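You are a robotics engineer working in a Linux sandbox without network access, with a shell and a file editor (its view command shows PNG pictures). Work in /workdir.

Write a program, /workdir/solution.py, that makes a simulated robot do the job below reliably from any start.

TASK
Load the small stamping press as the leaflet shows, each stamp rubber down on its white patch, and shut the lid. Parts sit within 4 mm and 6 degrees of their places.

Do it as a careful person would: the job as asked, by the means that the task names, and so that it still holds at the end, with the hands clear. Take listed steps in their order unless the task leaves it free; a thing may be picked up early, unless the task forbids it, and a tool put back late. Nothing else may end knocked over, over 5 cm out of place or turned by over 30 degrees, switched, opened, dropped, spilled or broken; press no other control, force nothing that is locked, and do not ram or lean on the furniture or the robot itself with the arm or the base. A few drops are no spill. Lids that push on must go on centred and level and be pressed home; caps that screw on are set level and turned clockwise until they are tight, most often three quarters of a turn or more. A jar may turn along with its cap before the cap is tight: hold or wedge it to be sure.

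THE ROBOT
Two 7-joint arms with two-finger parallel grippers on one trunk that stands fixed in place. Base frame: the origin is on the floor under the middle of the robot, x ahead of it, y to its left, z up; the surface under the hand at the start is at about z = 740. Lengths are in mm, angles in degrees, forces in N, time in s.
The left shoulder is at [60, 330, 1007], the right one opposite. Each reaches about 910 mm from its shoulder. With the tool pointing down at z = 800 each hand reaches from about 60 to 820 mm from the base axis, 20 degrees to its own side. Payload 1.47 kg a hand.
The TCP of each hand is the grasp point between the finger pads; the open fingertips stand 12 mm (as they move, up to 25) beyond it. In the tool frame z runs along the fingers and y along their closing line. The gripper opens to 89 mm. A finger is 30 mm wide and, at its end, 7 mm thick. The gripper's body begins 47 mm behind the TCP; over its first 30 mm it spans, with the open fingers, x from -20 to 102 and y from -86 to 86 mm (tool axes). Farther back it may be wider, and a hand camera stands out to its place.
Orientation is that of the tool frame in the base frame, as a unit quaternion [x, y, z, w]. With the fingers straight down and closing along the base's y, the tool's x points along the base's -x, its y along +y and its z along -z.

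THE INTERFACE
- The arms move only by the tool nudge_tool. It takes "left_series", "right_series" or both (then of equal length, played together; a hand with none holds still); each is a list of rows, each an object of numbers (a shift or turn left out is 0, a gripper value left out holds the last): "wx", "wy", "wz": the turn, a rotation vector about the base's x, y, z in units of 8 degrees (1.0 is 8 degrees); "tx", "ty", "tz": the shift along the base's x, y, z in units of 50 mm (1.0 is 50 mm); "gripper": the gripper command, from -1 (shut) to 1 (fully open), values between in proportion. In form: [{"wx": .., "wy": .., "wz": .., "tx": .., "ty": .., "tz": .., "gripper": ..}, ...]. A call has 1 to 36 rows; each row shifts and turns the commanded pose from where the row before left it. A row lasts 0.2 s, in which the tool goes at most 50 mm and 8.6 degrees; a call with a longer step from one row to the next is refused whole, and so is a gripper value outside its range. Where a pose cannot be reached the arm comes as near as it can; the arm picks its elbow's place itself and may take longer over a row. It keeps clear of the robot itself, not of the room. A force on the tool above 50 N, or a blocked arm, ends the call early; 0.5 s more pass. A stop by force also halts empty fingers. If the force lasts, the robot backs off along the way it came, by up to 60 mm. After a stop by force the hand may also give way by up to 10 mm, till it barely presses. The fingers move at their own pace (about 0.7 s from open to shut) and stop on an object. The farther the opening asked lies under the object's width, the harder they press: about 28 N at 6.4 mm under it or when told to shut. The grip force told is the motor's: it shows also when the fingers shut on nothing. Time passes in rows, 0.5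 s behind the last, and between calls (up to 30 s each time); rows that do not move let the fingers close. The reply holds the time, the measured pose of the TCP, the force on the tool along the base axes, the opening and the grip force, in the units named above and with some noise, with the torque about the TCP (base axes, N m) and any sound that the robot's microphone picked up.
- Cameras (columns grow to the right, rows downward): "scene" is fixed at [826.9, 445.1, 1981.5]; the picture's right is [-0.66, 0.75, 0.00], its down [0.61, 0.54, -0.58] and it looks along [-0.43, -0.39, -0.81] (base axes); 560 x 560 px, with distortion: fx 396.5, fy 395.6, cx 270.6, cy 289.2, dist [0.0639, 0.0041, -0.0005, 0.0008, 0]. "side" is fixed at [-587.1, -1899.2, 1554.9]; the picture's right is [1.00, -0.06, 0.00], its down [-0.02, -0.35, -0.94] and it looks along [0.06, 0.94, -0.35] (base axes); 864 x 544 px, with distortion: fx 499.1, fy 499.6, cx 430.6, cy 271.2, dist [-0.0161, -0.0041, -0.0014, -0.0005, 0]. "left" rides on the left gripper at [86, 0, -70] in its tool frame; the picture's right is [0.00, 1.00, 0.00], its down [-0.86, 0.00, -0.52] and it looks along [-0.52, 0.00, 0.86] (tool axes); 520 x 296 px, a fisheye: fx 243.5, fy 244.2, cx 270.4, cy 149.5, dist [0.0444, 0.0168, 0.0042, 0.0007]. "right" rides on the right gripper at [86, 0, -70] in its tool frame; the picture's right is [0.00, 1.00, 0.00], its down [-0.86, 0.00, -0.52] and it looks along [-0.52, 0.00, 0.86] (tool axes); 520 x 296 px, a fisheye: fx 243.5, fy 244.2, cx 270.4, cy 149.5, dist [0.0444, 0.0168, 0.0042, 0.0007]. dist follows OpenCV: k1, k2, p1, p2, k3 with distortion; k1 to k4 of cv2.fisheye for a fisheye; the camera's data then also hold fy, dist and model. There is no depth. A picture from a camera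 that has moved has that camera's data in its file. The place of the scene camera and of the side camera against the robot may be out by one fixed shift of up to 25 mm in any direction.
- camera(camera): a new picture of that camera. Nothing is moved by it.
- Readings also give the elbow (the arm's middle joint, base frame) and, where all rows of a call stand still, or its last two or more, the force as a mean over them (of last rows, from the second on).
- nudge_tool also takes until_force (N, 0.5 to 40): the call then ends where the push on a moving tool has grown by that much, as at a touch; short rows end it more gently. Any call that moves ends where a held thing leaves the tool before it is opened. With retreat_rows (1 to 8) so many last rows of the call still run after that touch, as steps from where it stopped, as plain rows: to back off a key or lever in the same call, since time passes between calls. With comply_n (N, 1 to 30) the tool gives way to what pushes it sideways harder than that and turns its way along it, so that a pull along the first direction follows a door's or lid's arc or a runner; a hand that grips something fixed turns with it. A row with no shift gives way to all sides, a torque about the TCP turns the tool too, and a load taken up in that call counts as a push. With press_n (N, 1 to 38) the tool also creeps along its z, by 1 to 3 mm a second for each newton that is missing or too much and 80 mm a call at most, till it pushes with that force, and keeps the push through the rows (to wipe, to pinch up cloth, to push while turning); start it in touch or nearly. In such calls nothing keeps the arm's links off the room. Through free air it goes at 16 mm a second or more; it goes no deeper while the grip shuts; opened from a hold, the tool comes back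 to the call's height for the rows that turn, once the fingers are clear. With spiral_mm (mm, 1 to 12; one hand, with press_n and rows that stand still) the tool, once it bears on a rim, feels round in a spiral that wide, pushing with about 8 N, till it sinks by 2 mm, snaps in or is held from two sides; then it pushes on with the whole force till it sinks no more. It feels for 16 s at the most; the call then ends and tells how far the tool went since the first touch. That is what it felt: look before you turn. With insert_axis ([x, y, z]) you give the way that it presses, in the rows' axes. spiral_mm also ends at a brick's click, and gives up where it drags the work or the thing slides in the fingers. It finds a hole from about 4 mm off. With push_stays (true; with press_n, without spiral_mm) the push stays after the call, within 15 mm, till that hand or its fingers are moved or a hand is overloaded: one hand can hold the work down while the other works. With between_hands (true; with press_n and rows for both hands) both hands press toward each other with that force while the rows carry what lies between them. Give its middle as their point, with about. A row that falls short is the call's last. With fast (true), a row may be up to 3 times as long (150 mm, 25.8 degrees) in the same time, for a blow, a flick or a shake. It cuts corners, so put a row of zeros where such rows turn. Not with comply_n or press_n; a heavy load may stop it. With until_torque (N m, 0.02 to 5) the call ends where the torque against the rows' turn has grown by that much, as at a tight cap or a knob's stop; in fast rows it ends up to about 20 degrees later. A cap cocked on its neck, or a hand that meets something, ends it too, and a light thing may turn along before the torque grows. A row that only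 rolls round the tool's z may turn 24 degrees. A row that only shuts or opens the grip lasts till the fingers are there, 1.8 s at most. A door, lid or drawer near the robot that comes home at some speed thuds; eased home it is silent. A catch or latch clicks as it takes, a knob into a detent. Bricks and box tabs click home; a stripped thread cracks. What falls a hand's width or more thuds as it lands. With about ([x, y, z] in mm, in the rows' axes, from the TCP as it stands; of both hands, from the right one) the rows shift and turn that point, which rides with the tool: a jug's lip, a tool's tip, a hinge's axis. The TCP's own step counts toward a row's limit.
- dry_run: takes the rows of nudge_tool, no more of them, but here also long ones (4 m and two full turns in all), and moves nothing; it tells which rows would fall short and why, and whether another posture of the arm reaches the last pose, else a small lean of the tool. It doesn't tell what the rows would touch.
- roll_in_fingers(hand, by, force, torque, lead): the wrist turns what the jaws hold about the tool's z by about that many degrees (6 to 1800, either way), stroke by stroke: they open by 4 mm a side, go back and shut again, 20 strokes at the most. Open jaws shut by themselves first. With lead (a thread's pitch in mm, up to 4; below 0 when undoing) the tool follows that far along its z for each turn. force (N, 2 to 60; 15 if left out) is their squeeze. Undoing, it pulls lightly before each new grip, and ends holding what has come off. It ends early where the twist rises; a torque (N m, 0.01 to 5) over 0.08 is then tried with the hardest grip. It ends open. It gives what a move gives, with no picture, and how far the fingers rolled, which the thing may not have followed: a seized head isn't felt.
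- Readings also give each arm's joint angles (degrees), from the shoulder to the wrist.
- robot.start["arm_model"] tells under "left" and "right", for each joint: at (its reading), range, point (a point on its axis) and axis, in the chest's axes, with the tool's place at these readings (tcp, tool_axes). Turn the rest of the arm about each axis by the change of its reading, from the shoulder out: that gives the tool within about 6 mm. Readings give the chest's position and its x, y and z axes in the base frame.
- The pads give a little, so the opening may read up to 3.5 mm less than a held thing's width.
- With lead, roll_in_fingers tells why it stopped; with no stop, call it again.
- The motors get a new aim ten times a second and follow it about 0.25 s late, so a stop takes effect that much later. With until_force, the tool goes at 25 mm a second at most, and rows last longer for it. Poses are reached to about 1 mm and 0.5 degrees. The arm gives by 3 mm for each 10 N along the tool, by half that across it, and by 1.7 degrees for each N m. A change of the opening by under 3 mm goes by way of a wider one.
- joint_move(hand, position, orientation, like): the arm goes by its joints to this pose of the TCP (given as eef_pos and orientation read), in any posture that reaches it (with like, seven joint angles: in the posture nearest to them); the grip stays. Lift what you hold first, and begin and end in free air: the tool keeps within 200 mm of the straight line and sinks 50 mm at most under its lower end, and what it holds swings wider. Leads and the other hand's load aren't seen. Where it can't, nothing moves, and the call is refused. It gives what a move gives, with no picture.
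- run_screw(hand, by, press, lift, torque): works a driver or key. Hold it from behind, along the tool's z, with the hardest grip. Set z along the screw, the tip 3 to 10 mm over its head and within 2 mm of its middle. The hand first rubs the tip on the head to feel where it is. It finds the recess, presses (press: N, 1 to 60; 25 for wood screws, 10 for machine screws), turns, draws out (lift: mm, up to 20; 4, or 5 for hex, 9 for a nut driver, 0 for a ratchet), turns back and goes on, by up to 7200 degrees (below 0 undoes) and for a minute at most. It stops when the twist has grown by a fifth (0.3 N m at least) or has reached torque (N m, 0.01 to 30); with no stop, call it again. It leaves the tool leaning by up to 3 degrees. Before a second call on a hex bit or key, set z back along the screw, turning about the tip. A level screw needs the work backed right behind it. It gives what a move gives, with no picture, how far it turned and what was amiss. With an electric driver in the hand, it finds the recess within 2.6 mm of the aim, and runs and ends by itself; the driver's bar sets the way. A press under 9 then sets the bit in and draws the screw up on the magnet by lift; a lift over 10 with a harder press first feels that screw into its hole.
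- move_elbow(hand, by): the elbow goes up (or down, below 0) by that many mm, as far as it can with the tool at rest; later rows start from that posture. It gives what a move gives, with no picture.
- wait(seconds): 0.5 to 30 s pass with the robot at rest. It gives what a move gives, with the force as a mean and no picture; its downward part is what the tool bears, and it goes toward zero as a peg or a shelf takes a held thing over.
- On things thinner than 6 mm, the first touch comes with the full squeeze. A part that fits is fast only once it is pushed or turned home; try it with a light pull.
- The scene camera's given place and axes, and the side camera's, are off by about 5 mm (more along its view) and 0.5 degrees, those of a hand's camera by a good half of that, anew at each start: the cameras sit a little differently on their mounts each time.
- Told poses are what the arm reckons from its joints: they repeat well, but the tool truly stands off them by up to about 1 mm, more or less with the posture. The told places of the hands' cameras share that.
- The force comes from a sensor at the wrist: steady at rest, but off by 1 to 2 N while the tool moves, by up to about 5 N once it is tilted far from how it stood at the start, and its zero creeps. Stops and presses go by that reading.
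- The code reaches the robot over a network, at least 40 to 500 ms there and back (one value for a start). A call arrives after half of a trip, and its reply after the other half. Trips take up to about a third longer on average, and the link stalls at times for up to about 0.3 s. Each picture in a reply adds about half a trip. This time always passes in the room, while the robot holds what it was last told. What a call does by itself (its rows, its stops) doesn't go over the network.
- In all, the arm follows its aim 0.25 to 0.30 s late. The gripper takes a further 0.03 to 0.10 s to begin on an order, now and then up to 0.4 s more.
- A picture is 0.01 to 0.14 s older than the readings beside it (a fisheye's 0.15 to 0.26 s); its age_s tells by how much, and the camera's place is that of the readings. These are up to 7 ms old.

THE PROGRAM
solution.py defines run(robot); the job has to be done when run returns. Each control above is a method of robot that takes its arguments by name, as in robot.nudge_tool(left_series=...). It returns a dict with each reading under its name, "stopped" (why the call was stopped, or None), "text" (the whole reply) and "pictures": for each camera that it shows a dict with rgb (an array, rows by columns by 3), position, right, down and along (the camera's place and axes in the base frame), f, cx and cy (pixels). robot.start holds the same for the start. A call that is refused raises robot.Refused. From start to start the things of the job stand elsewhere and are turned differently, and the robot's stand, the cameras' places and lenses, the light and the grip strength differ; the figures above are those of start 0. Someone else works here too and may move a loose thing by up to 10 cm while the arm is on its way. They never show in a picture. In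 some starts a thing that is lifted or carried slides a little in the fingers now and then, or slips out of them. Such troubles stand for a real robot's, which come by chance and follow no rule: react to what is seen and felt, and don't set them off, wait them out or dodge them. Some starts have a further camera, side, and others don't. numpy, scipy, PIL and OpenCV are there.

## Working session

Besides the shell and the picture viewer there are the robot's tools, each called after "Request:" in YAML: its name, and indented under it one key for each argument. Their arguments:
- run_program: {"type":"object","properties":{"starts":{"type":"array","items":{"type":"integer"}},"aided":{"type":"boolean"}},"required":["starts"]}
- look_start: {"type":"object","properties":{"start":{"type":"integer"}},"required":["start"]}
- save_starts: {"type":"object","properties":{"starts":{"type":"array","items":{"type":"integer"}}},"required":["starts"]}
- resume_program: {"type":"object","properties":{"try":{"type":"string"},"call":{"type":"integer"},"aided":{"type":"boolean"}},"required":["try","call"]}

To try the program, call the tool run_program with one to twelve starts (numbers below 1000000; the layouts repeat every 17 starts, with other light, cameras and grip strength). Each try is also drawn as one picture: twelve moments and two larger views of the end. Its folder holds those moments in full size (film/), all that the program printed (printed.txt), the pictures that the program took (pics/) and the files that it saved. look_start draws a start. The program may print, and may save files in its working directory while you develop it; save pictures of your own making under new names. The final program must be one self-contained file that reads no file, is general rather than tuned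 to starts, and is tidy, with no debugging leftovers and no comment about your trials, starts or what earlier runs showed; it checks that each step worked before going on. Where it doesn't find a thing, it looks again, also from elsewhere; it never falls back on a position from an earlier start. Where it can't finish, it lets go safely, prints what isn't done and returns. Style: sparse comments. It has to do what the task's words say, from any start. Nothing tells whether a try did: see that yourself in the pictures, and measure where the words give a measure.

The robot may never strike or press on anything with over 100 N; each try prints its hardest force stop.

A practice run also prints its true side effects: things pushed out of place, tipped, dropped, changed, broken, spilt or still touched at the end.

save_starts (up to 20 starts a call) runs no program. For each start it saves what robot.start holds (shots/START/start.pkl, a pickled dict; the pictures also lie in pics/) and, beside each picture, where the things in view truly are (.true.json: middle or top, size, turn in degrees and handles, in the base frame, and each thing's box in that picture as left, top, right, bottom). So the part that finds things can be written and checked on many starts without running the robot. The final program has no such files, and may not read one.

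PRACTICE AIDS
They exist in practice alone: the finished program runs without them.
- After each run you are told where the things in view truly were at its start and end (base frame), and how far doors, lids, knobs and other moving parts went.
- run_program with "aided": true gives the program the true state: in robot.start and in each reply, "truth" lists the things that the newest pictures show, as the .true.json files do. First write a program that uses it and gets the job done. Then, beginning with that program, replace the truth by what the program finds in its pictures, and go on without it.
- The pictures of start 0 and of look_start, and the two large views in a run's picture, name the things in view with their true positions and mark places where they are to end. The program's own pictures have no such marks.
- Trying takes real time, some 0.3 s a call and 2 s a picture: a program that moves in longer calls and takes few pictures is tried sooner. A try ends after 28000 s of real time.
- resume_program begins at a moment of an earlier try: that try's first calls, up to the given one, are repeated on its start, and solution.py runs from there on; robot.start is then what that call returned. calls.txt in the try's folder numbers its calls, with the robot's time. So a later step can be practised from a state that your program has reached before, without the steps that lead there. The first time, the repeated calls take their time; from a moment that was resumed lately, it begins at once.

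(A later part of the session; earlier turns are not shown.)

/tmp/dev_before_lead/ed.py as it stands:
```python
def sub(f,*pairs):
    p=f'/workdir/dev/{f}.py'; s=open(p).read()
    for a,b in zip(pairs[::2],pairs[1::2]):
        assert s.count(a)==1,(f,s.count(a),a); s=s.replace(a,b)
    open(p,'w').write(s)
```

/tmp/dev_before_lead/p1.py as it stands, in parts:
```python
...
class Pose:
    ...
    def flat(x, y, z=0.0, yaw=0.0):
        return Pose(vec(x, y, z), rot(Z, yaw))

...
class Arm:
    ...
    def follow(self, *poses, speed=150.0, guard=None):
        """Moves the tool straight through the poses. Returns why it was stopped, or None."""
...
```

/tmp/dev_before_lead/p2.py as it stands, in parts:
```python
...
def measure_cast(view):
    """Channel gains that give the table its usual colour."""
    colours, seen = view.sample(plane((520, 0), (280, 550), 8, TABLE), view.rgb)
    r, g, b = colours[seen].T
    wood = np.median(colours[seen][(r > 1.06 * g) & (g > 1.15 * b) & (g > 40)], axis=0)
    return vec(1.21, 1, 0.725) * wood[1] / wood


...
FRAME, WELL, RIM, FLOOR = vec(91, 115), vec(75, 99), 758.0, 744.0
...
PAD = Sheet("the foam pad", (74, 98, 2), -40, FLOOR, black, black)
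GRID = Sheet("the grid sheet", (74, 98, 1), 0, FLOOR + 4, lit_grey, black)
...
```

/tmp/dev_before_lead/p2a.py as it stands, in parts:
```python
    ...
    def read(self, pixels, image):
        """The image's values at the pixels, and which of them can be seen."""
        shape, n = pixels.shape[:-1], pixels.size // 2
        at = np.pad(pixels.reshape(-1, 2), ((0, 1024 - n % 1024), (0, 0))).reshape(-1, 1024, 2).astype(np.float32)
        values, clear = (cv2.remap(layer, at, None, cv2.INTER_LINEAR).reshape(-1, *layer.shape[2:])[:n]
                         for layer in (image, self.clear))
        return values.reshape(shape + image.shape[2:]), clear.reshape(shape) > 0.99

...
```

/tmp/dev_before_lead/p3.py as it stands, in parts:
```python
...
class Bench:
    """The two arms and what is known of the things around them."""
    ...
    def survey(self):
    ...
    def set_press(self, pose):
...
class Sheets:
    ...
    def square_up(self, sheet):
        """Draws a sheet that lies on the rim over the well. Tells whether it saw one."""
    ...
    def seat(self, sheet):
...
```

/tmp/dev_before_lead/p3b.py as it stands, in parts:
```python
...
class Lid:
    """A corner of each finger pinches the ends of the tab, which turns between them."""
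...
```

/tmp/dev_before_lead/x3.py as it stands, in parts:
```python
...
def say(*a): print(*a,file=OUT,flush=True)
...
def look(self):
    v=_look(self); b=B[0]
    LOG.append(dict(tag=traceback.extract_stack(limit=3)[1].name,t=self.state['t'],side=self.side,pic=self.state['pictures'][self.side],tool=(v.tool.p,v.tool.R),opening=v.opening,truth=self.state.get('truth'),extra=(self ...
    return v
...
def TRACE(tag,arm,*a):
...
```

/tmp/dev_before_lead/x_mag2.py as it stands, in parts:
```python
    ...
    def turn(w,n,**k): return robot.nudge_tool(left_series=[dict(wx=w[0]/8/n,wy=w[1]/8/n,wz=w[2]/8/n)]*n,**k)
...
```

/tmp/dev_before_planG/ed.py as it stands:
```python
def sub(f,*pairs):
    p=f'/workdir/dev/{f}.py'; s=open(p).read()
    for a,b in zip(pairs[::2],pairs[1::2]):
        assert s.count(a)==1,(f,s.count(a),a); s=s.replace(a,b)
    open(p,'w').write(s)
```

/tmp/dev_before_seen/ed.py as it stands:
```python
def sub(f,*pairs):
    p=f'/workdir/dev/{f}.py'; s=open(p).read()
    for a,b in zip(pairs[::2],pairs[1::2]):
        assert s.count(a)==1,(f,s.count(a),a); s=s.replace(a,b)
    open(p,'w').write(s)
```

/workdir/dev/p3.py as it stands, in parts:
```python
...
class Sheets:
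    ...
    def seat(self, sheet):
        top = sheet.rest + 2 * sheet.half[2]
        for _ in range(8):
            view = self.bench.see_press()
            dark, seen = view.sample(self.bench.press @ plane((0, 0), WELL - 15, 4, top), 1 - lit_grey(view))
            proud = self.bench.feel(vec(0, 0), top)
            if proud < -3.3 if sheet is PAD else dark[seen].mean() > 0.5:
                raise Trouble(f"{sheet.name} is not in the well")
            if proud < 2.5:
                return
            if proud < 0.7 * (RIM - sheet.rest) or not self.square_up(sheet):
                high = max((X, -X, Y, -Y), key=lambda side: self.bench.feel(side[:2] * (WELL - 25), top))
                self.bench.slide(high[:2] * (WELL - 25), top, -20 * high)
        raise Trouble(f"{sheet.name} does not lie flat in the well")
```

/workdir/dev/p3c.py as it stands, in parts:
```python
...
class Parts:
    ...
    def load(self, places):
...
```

```bash
cd /workdir && for f in $(grep -l -E "^[0-9]+ floor -([4-9])" runs/0[6-9]*/trace.txt) runs/098_start526/trace.txt runs/099_start524/trace.txt; do echo "== $f"; grep -E "^[0-9]+ (floor|side|feel|fallen|slid|ladder)" $f | cut -c1-100 | grep -B1 -A7 -E "floor -[4-9]|feel \[0. 0.\] ([3-9]|1[0-9])" | head -14; done | head -190
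```

```text
== runs/069_start246/trace.txt
130 side 13.6  r o4.1 |thick  [-52.6  -7.9 829. ] y-58 t86
135 floor -5.0  r o4.1 |thick  [-52.4  -0.3 818. ] y-2 t86
154 ladder 16.9  r o50.8 |thick  [ -3.2  -0.3 764. ] y0 t14 |cut-ou [ 28.   -6.5 529. ] y156 t0
157 ladder  r o49.9 |thick  [  6.1   1.  753. ] y0 t6
175 feel [0. 0.] 6.6  r o0.0
181 feel [50.  0.] 11.7  r o0.0
191 feel [-50.  -0.] 1.6  r o0.0
199 feel [ 0. 74.] 6.8  r o0.0
207 feel [ -0. -74.] 6.7  r o0.0
219 slide [-20.  -0.  -0.] [-3.1  0.4  6.3]  r o0.0 |thick  [ -0.1  -0.6 746. ] y0 t0
236 feel [0. 0.] -0.54  r o0.0
284 slid [77.3  0.   0. ]  r o1.7
== runs/070_start248/trace.txt
157 side 9.2  r o4.1 |thick  [-11.6  -6.  815. ] y-6 t50
162 floor -4.5  r o4.1 |thick  [-12.    1.1 803. ] y2 t50
178 ladder 13.3  r o50.0 |thick  [ -2.8   0.8 764. ] y0 t14
182 ladder  r o50.0 |thick  [  0.4   0.4 746. ] y0 t0
205 feel [0. 0.] -0.74  r o0.0
256 side 12.1  r o1.7 |magnet [ -5.4  -6.8 819. ] y-7 t51
262 floor 3.4  r o1.7 |magnet [ -4.7   0.4 805. ] y1 t49
275 ladder 1.8  r o50.0 |magnet [ -1.8   1.  764. ] y0 t12
279 ladder  r o50.0 |magnet [ -0.6   0.2 749. ] y0 t0
== runs/070_start251/trace.txt
141 side 9.8  r o4.1 |thick  [-15.3  -3.6 810. ] y-4 t50
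147 floor -8.0  r o4.1 |thick  [-15.2   2.2 802. ] y2 t49
159 ladder 0.13  r o49.7 |thick  [ -2.3   0.1 766. ] y0 t15
163 ladder  r o49.7 |thick  [  0.7  -0.6 746. ] y0 t0
183 feel [0. 0.] -0.54  r o0.0
239 side 13.2  r o1.6 |magnet [ -5.7  -7.2 819. ] y-8 t50
245 floor 3.0  r o1.6 |magnet [ -5.9  -0.  805. ] y0 t49 |thick  [ -0.1  -0.1 746. ] y0 t0
257 ladder 3.6  r o50.5 |magnet [ -1.8   1.  764. ] y0 t12
260 ladder  r o50.5 |magnet [  0.4   0.7 749. ] y0 t0
== runs/071_start252/trace.txt
136 side 9.3  r o4.0 |thick  [-12.4  -4.8 814. ] y-4 t50
141 floor -5.1  r o4.0 |thick  [-12.4   2.5 803. ] y3 t50
153 ladder 0.96  r o50.4 |thick  [ -2.8  -0.3 766. ] y0 t15
157 ladder  r o50.0 |thick  [  0.3  -0.1 746. ] y0 t0
177 feel [0. 0.] -0.64  r o0.0
227 side 12.0  r o1.5 |magnet [ -8.6  -5.9 817. ] y-6 t51
232 floor 1.0  r o1.5 |magnet [ -9.5   1.7 805. ] y1 t49
244 ladder 0.48  r o50.0 |magnet [ -2.5   0.7 764. ] y0 t12 |thick  [  0.6   0.8 746. ] y0 t0
247 ladder  r o50.0 |magnet [ -0.3   1.1 749. ] y0 t0
== runs/071_start266/trace.txt
160 side 6.8  r o4.2 |thick  [-20.9   5.9 808. ] y-2 t49
163 floor -7.5  r o4.6 |thick  [-21.1   6.9 809. ] y-1 t47
179 ladder 1.4  r o50.5 |small  [  3.5  -0.  749. ] y0 t0 |thick  [ -1.3  10.1 770. ] y-1 t14
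183 ladder  r o50.5 |thick  [  0.9   9.7 753. ] y0 t4
202 feel [0. 0.] 7.6  r o0.0
210 feel [50.  0.] 7.5  r o0.0
220 feel [-50.  -0.] 7.5  r o0.0
228 feel [ 0. 74.] 12.8  r o0.0
238 feel [ -0. -74.] 2.3  r o0.0
250 slide [ -0. -20.  -0.] [-3.1 -1.   4.3]  r o0.0 |thick  [  0.3   0.2 746. ] y0 t0
268 feel [0. 0.] 0.26  r o0.0
328 side 13.9  r o1.5 |magnet [ -6.8  -7.9 818. ] y-8 t50
== runs/072_start271/trace.txt
127 side 13.5  r o4.0 |thick  [-12.6  -5.6 813. ] y-7 t51
132 floor -4.6  r o4.0 |thick  [-12.6   1.6 802. ] y0 t50
144 ladder 2.3  r o49.6 |thick  [  1.3   0.4 768. ] y1 t17
148 ladder  r o49.6 |thick  [  4.5   0.3 753. ] y1 t5
165 feel [0. 0.] 7.0  r o0.0
172 feel [50.  0.] 12.0  r o0.0
182 feel [-50.  -0.] 2.0  r o0.0
191 feel [ 0. 74.] 7.2  r o0.0
199 feel [ -0. -74.] 6.9  r o0.0
210 slide [-20.  -0.  -0.] [0.8 3.7 5.7]  r o0.0 |thick  [ -0.9   0.8 746. ] y0 t0
226 feel [0. 0.] -0.94  r o0.0
272 side 14.6  r o1.6 |magnet [ -8.2  -6.5 817. ] y-7 t50
== runs/078_start281/trace.txt
149 side 11.3  r o3.9 |thick  [-14.7  -4.9 812. ] y-5 t50 |cut-ou [ 27.    8.5 529. ] y-17 t0
154 floor -7.2  r o3.9 |thick  [-13.9   1.1 803. ] y3 t49
170 ladder 10.0  r o50.4 |thick  [ -4.1  -0.8 766. ] y0 t16
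174 ladder  r o50.4 |thick  [  0.  -1. 746.] y0 t0
195 feel [0. 0.] -0.44  r o0.0
248 side 11.7  r o1.6 |magnet [ -5.5  -5.6 819. ] y-5 t51
254 floor 1.0  r o1.6 |magnet [ -6.4   2.  807. ] y2 t50
266 ladder 0.80  r o50.4 |magnet [ -2.8  -0.2 764. ] y0 t12
270 ladder  r o49.9 |magnet [ -0.6   0.2 749. ] y0 t0
== runs/087_start509/trace.txt
141 side 13.2  r o4.0 |thick  [-10.4  -6.1 819. ] y-6 t50
146 floor -6.4  r o4.0 |thick  [-10.1   0.3 813. ] y-1 t49
160 ladder 0.77  r o49.5 |thick  [ -3.1   1.2 766. ] y0 t15
163 ladder  r o49.5 |thick  [  0.1   1.1 746. ] y0 t0
184 feel [0. 0.] -0.54  r o0.0
236 side 12.9  r o1.5 |magnet [ -7.2  -6.2 820. ] y-7 t50
242 floor 3.2  r o1.5 |magnet [ -6.3   1.4 805. ] y1 t49
253 ladder 3.5  r o50.4 |magnet [ -2.1   1.5 764. ] y0 t12
256 ladder  r o49.9 |magnet [ -0.9   0.8 749. ] y0 t0
== runs/098_start519/trace.txt
125 side 10.2  r o4.0 |thick  [-11.9  -5.8 814. ] y-6 t50
130 floor -5.0  r o4.0 |thick  [-12.    0.6 802. ] y1 t50
142 ladder 2.6  r o50.4 |thick  [ -3.1  -1.1 765. ] y0 t15
146 ladder  r o50.4 |thick  [  0.  -1. 746.] y0 t0
165 feel [0. 0.] -0.64  r o0.0
216 side 12.8  r o1.5 |magnet [ -3.2  -8.4 820. ] y-8 t51
222 floor 3.7  r o1.5 |magnet [ -5.   -0.5 805. ] y0 t49
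234 ladder 5.8  r o49.9 |magnet [ -2.2  -1.4 763. ] y0 t11 |thick  [  1.   -1.3 746. ] y0 t0
238 ladder  r o49.9 |magnet [  0.  -1. 749.] y0 t0
== runs/098_start521/trace.txt
257 side 16.5  r o1.7 |magnet [ -8.   -7.2 819. ] y-8 t50
262 floor -4.5  r o1.7 |magnet [ -6.5   2.5 812. ] y-2 t49
275 ladder -0.01  r o49.7 |magnet [ -1.6  -0.3 763. ] y0 t11
279 ladder  r o49.7 |magnet [ -0.6  -0.1 749. ] y0 t0
300 feel [0. 0.] -1.5  r o0.0
355 side 14.7  r o1.2 |lilac  [-27.6 -22.8 808. ] y-11 t60
360 floor 0.97  r o1.2 |lilac  [-28.2 -16.8 799. ] y0 t59
379 ladder 19.3  r o49.9 |lilac  [-18.3 -15.2 759. ] y0 t9
383 ladder  r o49.9 |lilac  [-17.4 -14.9 750. ] y0 t0
== runs/098_start526/trace.txt
125 side 13.0  r o4.1 |thick  [-10.6  -5.1 817. ] y-6 t50
129 floor -6.5  r o4.1 |thick  [-11.3   0.9 812. ] y-1 t49
143 ladder 2.3  r o49.9 |thick  [-13.   -0.6 768. ] y-1 t6 |cut-ou [ 33.  -66.5 529. ] y-164 t0
147 ladder  r o49.9 |thick  [-12.7  -1.5 760. ] y-1 t0
163 feel [0. 0.] 13.2  r o0.0
177 fallen [-12.4  -0.3 762.7] -0.68 [ 0. -0.  1.]  r o88.8
196 slide [12.4  0.3 -0. ] [-1.9 -0.7  4.3]  r o49.9 |thick  [ -0.3  -1.1 753. ] y0 t4
210 feel [0. 0.] 7.0  r o0.0
218 feel [50.  0.] 7.0  r o0.0
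226 feel [-50.  -0.] 7.2  r o0.0
237 feel [ 0. 74.] 1.7  r o0.0
243 feel [ -0. -74.] 12.5  r o0.0
253 slide [ 0. 20.  0.] [ 2.1 -1.1  3.3]  r o0.0 |thick  [  1.    1.4 746. ] y0 t0
269 feel [0. 0.] -0.54  r o0.0
== runs/099_start531/trace.txt
129 side 11.5  r o4.1 |thick  [ -8.4  -5.4 818. ] y-6 t50
134 floor -5.9  r o4.1 |thick  [ -9.8   1.5 812. ] y-1 t48
148 ladder 4.8  r o50.3 |thick  [ -1.6   2.4 771. ] y0 t15
152 ladder  r o50.3 |thick  [  1.2   3.4 760. ] y1 t0
167 feel [0. 0.] 12.6  r o0.0
181 fallen [ -1.3  -1.1 762.5] -0.00 [0.  0.1 1. ]  r o88.8
197 slide [ 1.3  1.1 -0. ] [-0.2  0.4  5.1]  r o50.0
209 feel [0. 0.] 12.5  r o0.0
223 fallen [ -1.3  -1.2 763. ] -0.08 [0.  0.1 1. ]  r o88.4
240 slide [ 1.3  1.2 -0. ] [-0.4  0.6  5.1]  r o49.6 |thick  [  2.7   5.  760. ] y0 t0
251 feel [0. 0.] 12.7  r o0.0
266 fallen [  0.6   0.7 764.3] 1.0 [-0.  0.  1.]  r o88.8
282 slide [-0.6 -0.7 -0. ] [-0.9 -0.4  4.5]  r o50.0 |thick  [  1.8   4.7 760. ] y0 t0
294 feel [0. 0.] 12.4  r o0.0
== runs/099_start533/trace.txt
111 side 14.0  r o4.0 |thick  [-32.8  -7.7 825. ] y-17 t70
116 floor -5.0  r o4.0 |thick  [-31.5   0.2 815. ] y1 t70
133 ladder 16.2  r o50.4 |thick  [ -2.5   0.2 762. ] y0 t13
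136 ladder  r o50.4 |thick  [  0.5   0.1 746. ] y0 t0
155 feel [0. 0.] -0.04  r o0.0
201 side 15.2  r o1.6 |magnet [-29.8  -7.8 831. ] y-17 t70
207 floor 0.93  r o1.6 |magnet [-29.5   0.2 818. ] y0 t69 |thick  [  0.5   1.1 746. ] y0 t0
225 ladder 20.1  r o50.4 |magnet [ -2.5   0.2 764. ] y0 t12 |thick  [ -0.5   1.1 746. ] y0 t0
228 ladder  r o50.4 |magnet [ -0.5   1.1 749. ] y0 t0
== runs/098_start526/trace.txt
125 side 13.0  r o4.1 |thick  [-10.6  -5.1 817. ] y-6 t50
129 floor -6.5  r o4.1 |thick  [-11.3   0.9 812. ] y-1 t49
143 ladder 2.3  r o49.9 |thick  [-13.   -0.6 768. ] y-1 t6 |cut-ou [ 33.  -66.5 529. ] y-164 t0
147 ladder  r o49.9 |thick  [-12.7  -1.5 760. ] y-1 t0
163 feel [0. 0.] 13.2  r o0.0
177 fallen [-12.4  -0.3 762.7] -0.68 [ 0. -0.  1.]  r o88.8
196 slide [12.4  0.3 -0. ] [-1.9 -0.7  4.3]  r o49.9 |thick  [ -0.3  -1.1 753. ] y0 t4
210 feel [0. 0.] 7.0  r o0.0
218 feel [50.  0.] 7.0  r o0.0
226 feel [-50.  -0.] 7.2  r o0.0
237 feel [ 0. 74.] 1.7  r o0.0
243 feel [ -0. -74.] 12.5  r o0.0
253 slide [ 0. 20.  0.] [ 2.1 -1.1  3.3]  r o0.0 |thick  [  1.    1.4 746. ] y0 t0
269 feel [0. 0.] -0.54  r o0.0
== runs/099_start524/trace.txt
148 ladder  r o49.6 |thick  [  2.5   0.3 753. ] y0 t5
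165 feel [0. 0.] 7.1  r o0.0
172 feel [50.  0.] 11.7  r o0.0
182 feel [-50.  -0.] 2.1  r o0.0
190 feel [ 0. 74.] 7.1  r o0.0
198 feel [ -0. -74.] 7.0  r o0.0
210 slide [-20.  -0.  -0.] [-2.   3.8  4.4]  r o0.0 |thick  [ -0.9  -0.8 746. ] y0 t0
225 feel [0. 0.] -0.54  r o0.0
273 side 12.7  r o1.5 |magnet [ -7.9  -7.1 817. ] y-7 t50
--
297 ladder  r o50.3 |magnet [ -0.9   6.5 754. ] y0 t3
316 feel [0. 0.] 4.7  r o0.0
324 feel [50.  0.] 4.5  r o0.0
334 feel [-50.  -0.] 4.5  r o0.0
```

```bash
cd /workdir && python3 - <<'E'
exec(open('dev/ed.py').read())
sub('p3','''        top = sheet.rest + 2 * sheet.half[2]
        for _ in range(8):
''','''        """Works the sheet down into the well, by sight and by feel in turn."""
        top = sheet.rest + 2 * sheet.half[2]
        for attempt in range(10):
''')
sub('p3','''if proud < 0.7 * (RIM - sheet.rest) or not self.square_up(sheet):''','''if proud < 0.7 * (RIM - sheet.rest) or attempt % 2 or not self.square_up(sheet):''')
E
ls dev; cat dev/x3.py | head -80; sed -n 76,100p runs/099_start531/calls.txt
```

```text
base.py
drift.py
drift2.py
e1.py
e2.py
e3.py
e4.py
e5.py
e6.py
e7.py
e8.py
e9.py
ed.py
errs.py
final_v1.py
finstat.py
h.py
j2.py
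judge.py
lay.py
lint.py
magstat.py
off.py
p1.py
p2.py
p2a.py
p2c.py
p2d.py
p2e.py
p3.py
p3b.py
p3c.py
r0.py
r_drag.py
r_rel.py
r_x.py
sheet.py
t_bias.py
t_cal.py
t_card.py
t_close.py
t_drift.py
t_held.py
t_hover.py
t_hover2.py
t_moved.py
t_pick.py
t_plan.py
t_rand.py
t_spot.py
ut.py
x1.py
x2.py
x3.py
x_drop.py
x_err.py
x_force.py
x_mag.py
x_mag2.py
x_probe.py


import pickle, traceback, sys
OUT=open('trace.txt','w')
def say(*a): print(*a,file=OUT,flush=True)
LOG=[]; WATCH=['']; B=[None]; SEEN={}; EV=[]
_look=Arm.look
def look(self):
    v=_look(self); b=B[0]
    LOG.append(dict(tag=traceback.extract_stack(limit=3)[1].name,t=self.state['t'],side=self.side,pic=self.state['pictures'][self.side],tool=(v.tool.p,v.tool.R),opening=v.opening,truth=self.state.get('truth'),extra=(self.mount.copy(),self.gain.copy()),press=b.press and (b.press.p,b.press.R),card=b.card and (b.card.p,b.card.R)))
    return v
Arm.look=look
_call=Arm._call
def call(self,control,**a):
    try: r=_call(self,control,**a)
    except self.robot.Refused as e:
        say('REFUSED',control,str(e)[:150]); raise
    for w in ('heard','leant'):
        for l in r['text'].split('\n'):
            if w in l: say(f"{self.state['t']:.0f} NOTE",control,l[:100])
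    if r['stopped'] and 'until_force' not in a: say(f"{self.state['t']:.0f} STOP",control,r['stopped'][:120])
    return r
Arm._call=call
np.set_printoptions(suppress=True,precision=1,linewidth=200)
def fmt(x):
    if isinstance(x,(float,np.floating)): return f'{x:.2f}' if abs(x)<1 else f'{x:.1f}'
    if isinstance(x,str): return x[:50]
    if isinstance(x,tuple): return ' '.join(fmt(y) for y in x)
    return str(x)
def TRACE(tag,arm,*a):
    if tag=='start': B[0]=arm; return
    st=B[0].left.state; out=''
    if arm: out=f" {arm.side[0]} o{arm.opening}"
    if tag in ('pinch','out','hover','side','floor','ladder','card','slide','held','put','lost','sits','swing') and st.get('truth'):
        pr=[t for t in st['truth'] if 'stamping press' in t['name']]
        P=Pose.flat(*pr[0]['centre'][:2],0,pr[0]['yaw'])@Pose.flat(-3.5,0) if pr else B[0].press
        for t in st['truth']:
            if 'size' not in t: continue
            key=(t['name'],tuple(t['centre']))
            if key not in SEEN and len(SEEN) and 'board' not in t['name']:
                if tag in('held','hover','out','pinch','put') and arm and 'press' not in t['name']: out+=f" |{t['name'][:6]} hand{arm.pose.inv@vec(*t['centre'])} y{wrap(t['yaw']-arm.pose.yaw,180):.0f} t{t['tilt']}"
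                else: out+=f" |{t['name'][:6]} {P.inv@vec(*t['centre'])} y{wrap(t['yaw']-P.yaw):.0f} t{t['tilt']}"
        for t in st['truth']: SEEN[(t['name'],tuple(t['centre']))]=1
    if tag in ('miss','lost','slid'): EV.append(f"{st['t']:.0f}{tag}")
    say(f"{st['t']:.0f} {tag}",*[fmt(x) for x in a],out)
_run=run
def judge(robot):
    T={}
    for e in LOG[-1:]+[dict(truth=robot.camera(camera='scene').get('truth'))]:
        T={}
        for t in e['truth'] or []: 'size' in t and T.setdefault((t['name'],tuple(t['centre'])),t)
        lid=[t['now'] for t in e['truth'] or [] if 'now' in t]
    T=list(T.values()); pr=[t for t in T if 'stamping press' in t['name']]
    if not pr: return ''
    P=Pose.flat(*pr[0]['centre'][:2],0,B[0].press.yaw)@Pose.flat(-3.5,0); out=[]
    for n,goal,sym,tl in [('foam',Pose.flat(0,0,746),180,None),('grid',Pose.flat(0,0,749),180,0),('lilac',CORNERED+Z*750,360,0)]+[('teal' if pl.kind is MAGNET else pl.kind.name.split()[1],CORNERED@pl.pose@Pose.flat(0,1.53*(pl.kind is STAR),0,180),180 if pl.kind is MAGNET else 360,0 if pl.kind is MAGNET else 180) for pl in PLACES]:
        g=P@goal; c=[t for t in T if n in t['name']]
        if not c: out.append(n[:2]+'?'); continue
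        t=min(c,key=lambda t:np.linalg.norm(g.p-t['centre'])); d=np.linalg.norm(g.p-t['centre']); a=wrap(t['yaw']-g.yaw,sym)
        out.append(f"{n[:2]}{d:.1f}"+(f"/y{a:.0f}" if abs(a)>2 else '')+(f"/t{t['tilt']}" if tl is not None and abs(t['tilt']-tl)>1 else ''))
    return ' '.join(out)+f' lid{lid}'
def run(robot):
    try: _run(robot)
    finally:
        pickle.dump(dict(log=LOG,truth=robot.start.get('truth') or []),open('log.pkl','wb'))
        b=B[0]; r=judge(robot) if robot.start.get('truth') and b.press else ''
        print(r,' '.join(EV[:12])); say('END',r)
76 132.2 s nudge_tool
77 133.8 s nudge_tool
78 134.9 s nudge_tool
79 138.0 s nudge_tool
80 139.3 s nudge_tool
81 141.1 s nudge_tool
82 145.6 s nudge_tool
83 148.3 s nudge_tool
84 151.9 s nudge_tool
85 155.2 s nudge_tool
86 157.3 s joint_move
87 158.6 s nudge_tool
88 159.8 s wait
89 160.0 s camera
90 161.6 s nudge_tool
91 163.0 s joint_move
92 165.6 s nudge_tool
93 166.7 s nudge_tool
94 168.1 s joint_move
95 169.7 s nudge_tool
96 170.9 s wait
97 171.1 s camera
98 173.8 s joint_move
99 175.0 s wait
100 175.2 s camera
```

```bash
cd /workdir && cat > dev/x_seat.py <<'E'

def _run(robot):
    b=Bench(robot); TRACE('start',b)
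    for arm in (b.left,b.right): arm.gain=measure_cast(arm.look())
    b.set_press(Pose.flat(579,-95,0,160)@Pose.flat(-3.5,0))
    s=Sheets.__new__(Sheets); s.bench,s.arm,s.room=b,b.right,b.room
    try: s.seat(PAD); print('seated')
    except Trouble as e: print('TROUBLE',e)
E
sh mk.sh dev/x3.py dev/x_seat.py
```

```text
(no output)
```

Request:
resume_program:
  try: "099_start531"
  call: 85
  aided: true

```text
start 531: the program ran to its end; ended at 174 s after 13 calls; force stops 0; side effects: none; picture: runs/100_start531/film.png
truly, at the start (base frame, mm): small stamping press middle [579.0, -95.0, 749.0], turned 160.0 degrees; daisy rubber stamp middle [745.0, 262.0, 752.0], turned 90.0 degrees; butterfly rubber stamp middle [745.0, 198.0, 752.0], turned 90.0 degrees; star rubber stamp middle [746.0, 134.0, 752.0], turned 90.0 degrees; leaf rubber stamp middle [678.0, 270.0, 752.0], turned 90.0 degrees; heart rubber stamp middle [677.0, 222.0, 752.0], turned 90.0 degrees; greeting rubber stamp middle [678.0, 148.0, 752.0], turned 90.0 degrees; teal magnet middle [490.0, 216.0, 744.0], turned -36.0 degrees; teal magnet middle [818.0, 175.0, 744.0], turned -98.0 degrees; teal magnet middle [596.0, 347.0, 744.0], turned -79.0 degrees; teal magnet middle [520.0, 339.0, 744.0], turned -15.0 degrees; lilac card panel middle [698.0, -392.0, 803.0], turned -96.0 degrees; magnetic grid sheet middle [693.0, -432.0, 820.0], turned -96.0 degrees; thick foam pad middle [689.0, -472.0, 820.0], turned 84.0 degrees; stamp board middle [660.0, 200.0, 744.0], turned -90.0 degrees; teal napkin middle [667.0, 462.0, 762.0], its own corners [[576.0, 526.0, 783.0], [590.0, 397.0, 744.0], [749.0, 404.0, 744.0], [724.0, 523.0, 744.0]], 29% lying open
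truly, at the end (base frame, mm): small stamping press middle [579.0, -95.0, 749.0], turned 160.0 degrees; daisy rubber stamp middle [745.0, 262.0, 752.0], turned 90.0 degrees; butterfly rubber stamp middle [745.0, 198.0, 752.0], turned 90.0 degrees; star rubber stamp middle [746.0, 134.0, 752.0], turned 90.0 degrees; leaf rubber stamp middle [678.0, 270.0, 752.0], turned 90.0 degrees; heart rubber stamp middle [677.0, 222.0, 752.0], turned 90.0 degrees; greeting rubber stamp middle [678.0, 148.0, 752.0], turned 90.0 degrees; teal magnet middle [490.0, 216.0, 744.0], turned -36.0 degrees; teal magnet middle [818.0, 175.0, 744.0], turned -98.0 degrees; teal magnet middle [596.0, 347.0, 744.0], turned -79.0 degrees; teal magnet middle [520.0, 339.0, 744.0], turned -15.0 degrees; lilac card panel middle [698.0, -392.0, 803.0], turned 84.0 degrees; magnetic grid sheet middle [693.0, -432.0, 820.0], turned 84.0 degrees; thick foam pad middle [581.0, -97.0, 746.0], turned 160.0 degrees; small press lid middle [400.0, -31.0, 760.0], turned to 178.0 degrees (shut 0.0, open 178.0); stamp board middle [660.0, 200.0, 744.0], turned -90.0 degrees
truly, parts that move: small press lid turns from 0 (shut) to 178 (open) degrees: 178 at the start, 178 to 178 on the way, 178 at the end
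seated
fo1.5 gr360.6/y-76/t90 li324.6/y-76/t90 te407.3/y-16 te377.9/y-16 te324.9/y74 te248.3/y74 st274.2/y110 bu374.9/y125 da416.7/y110 gr186.1/y110 le354.2/y90 he299.6/y110 lid[178.0]
```

```bash
cd /workdir && cat runs/100_start531/trace.txt; python3 - <<'E'
import pickle
d=pickle.load(open('/workdir/runs/100_start531/log.pkl','rb'))
print([ (t['name'],t['centre'],t.get('tilt')) for t in d['truth'] if 'pad' in t['name']])
E
```

```text
163 track False 0.99 2.9 0.03  r o88.8
174 feel [0. 0.] -1.4  r o0.0
END fo1.5 gr360.6/y-76/t90 li324.6/y-76/t90 te407.3/y-16 te377.9/y-16 te324.9/y74 te248.3/y74 st274.2/y110 bu374.9/y125 da416.7/y110 gr186.1/y110 le354.2/y90 he299.6/y110 lid[178.0]
[('thick foam pad', [581.0, -97.0, 746.0], 0)]
```

```bash
cd /workdir && cat > dev/x_rim.py <<'E'

# practice only: lays the pad and the grid sheet on the rim
_touch=Arm.touch; RNG=[None]
def touch(self,shift,speed=4,force=2,**k):
    fr=traceback.extract_stack(limit=2)[0]
    if fr.name=='lay' and force==1.5:
        n=np.linalg.norm(shift)
        if abs(n-28)<.1:
            d=RNG[0].uniform(7,10); self.follow(self.aim+shift/n*d,speed=10); say('INJECT side',d); return d+1.2
        if abs(n-23)<.1:
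            d=RNG[0].choice([13,15,17,22.9]); self.follow(self.aim+shift/n*d,speed=10); say('INJECT run',d); return d+.5
    return _touch(self,shift,speed=speed,force=force,**k)
Arm.touch=touch
def _run(robot):
    b=Bench(robot); TRACE('start',b); lid=Lid(b)
    try:
        b.survey(); s=Sheets(b); RNG[0]=np.random.default_rng(int(abs(b.left.chain.at).sum()*10+b.press.p[0]*100))
        for sheet in (PAD,GRID): s.load(sheet)
        print('sheets done')
    except (Trouble,robot.Refused) as e: print('TROUBLE',e)
E
grep -n "def touch" -A14 dev/p1.py; sh mk.sh dev/x3.py dev/x_rim.py
```

```text
409:    def touch(self, shift, speed=6.0, force=2.0):
410-        """Feels its way along the shift. Returns how far it got before a touch, or None."""
411-        start = self.aim
412-        return (self.pose.p - start.p) @ unit(shift) if self.follow(start + shift, speed=speed, guard=force) else None
413-
414-    def grip(self, opening):
415-        self._call("nudge_tool", **{f"{self.side}_series": [{"gripper": float(np.clip(opening / 44.5 - 1, -1, 1))}]})
416-        return self.opening
417-
418-    def let_go(self):
419-        """Sets down whatever is held and rises."""
420-        if self.loaded:
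421-            self.touch(Z * (TABLE - self.aim.p[2]), speed=25, force=3)
422-            self.grip(self.opening + 8)
423-        self.loaded = self.busy = False
```

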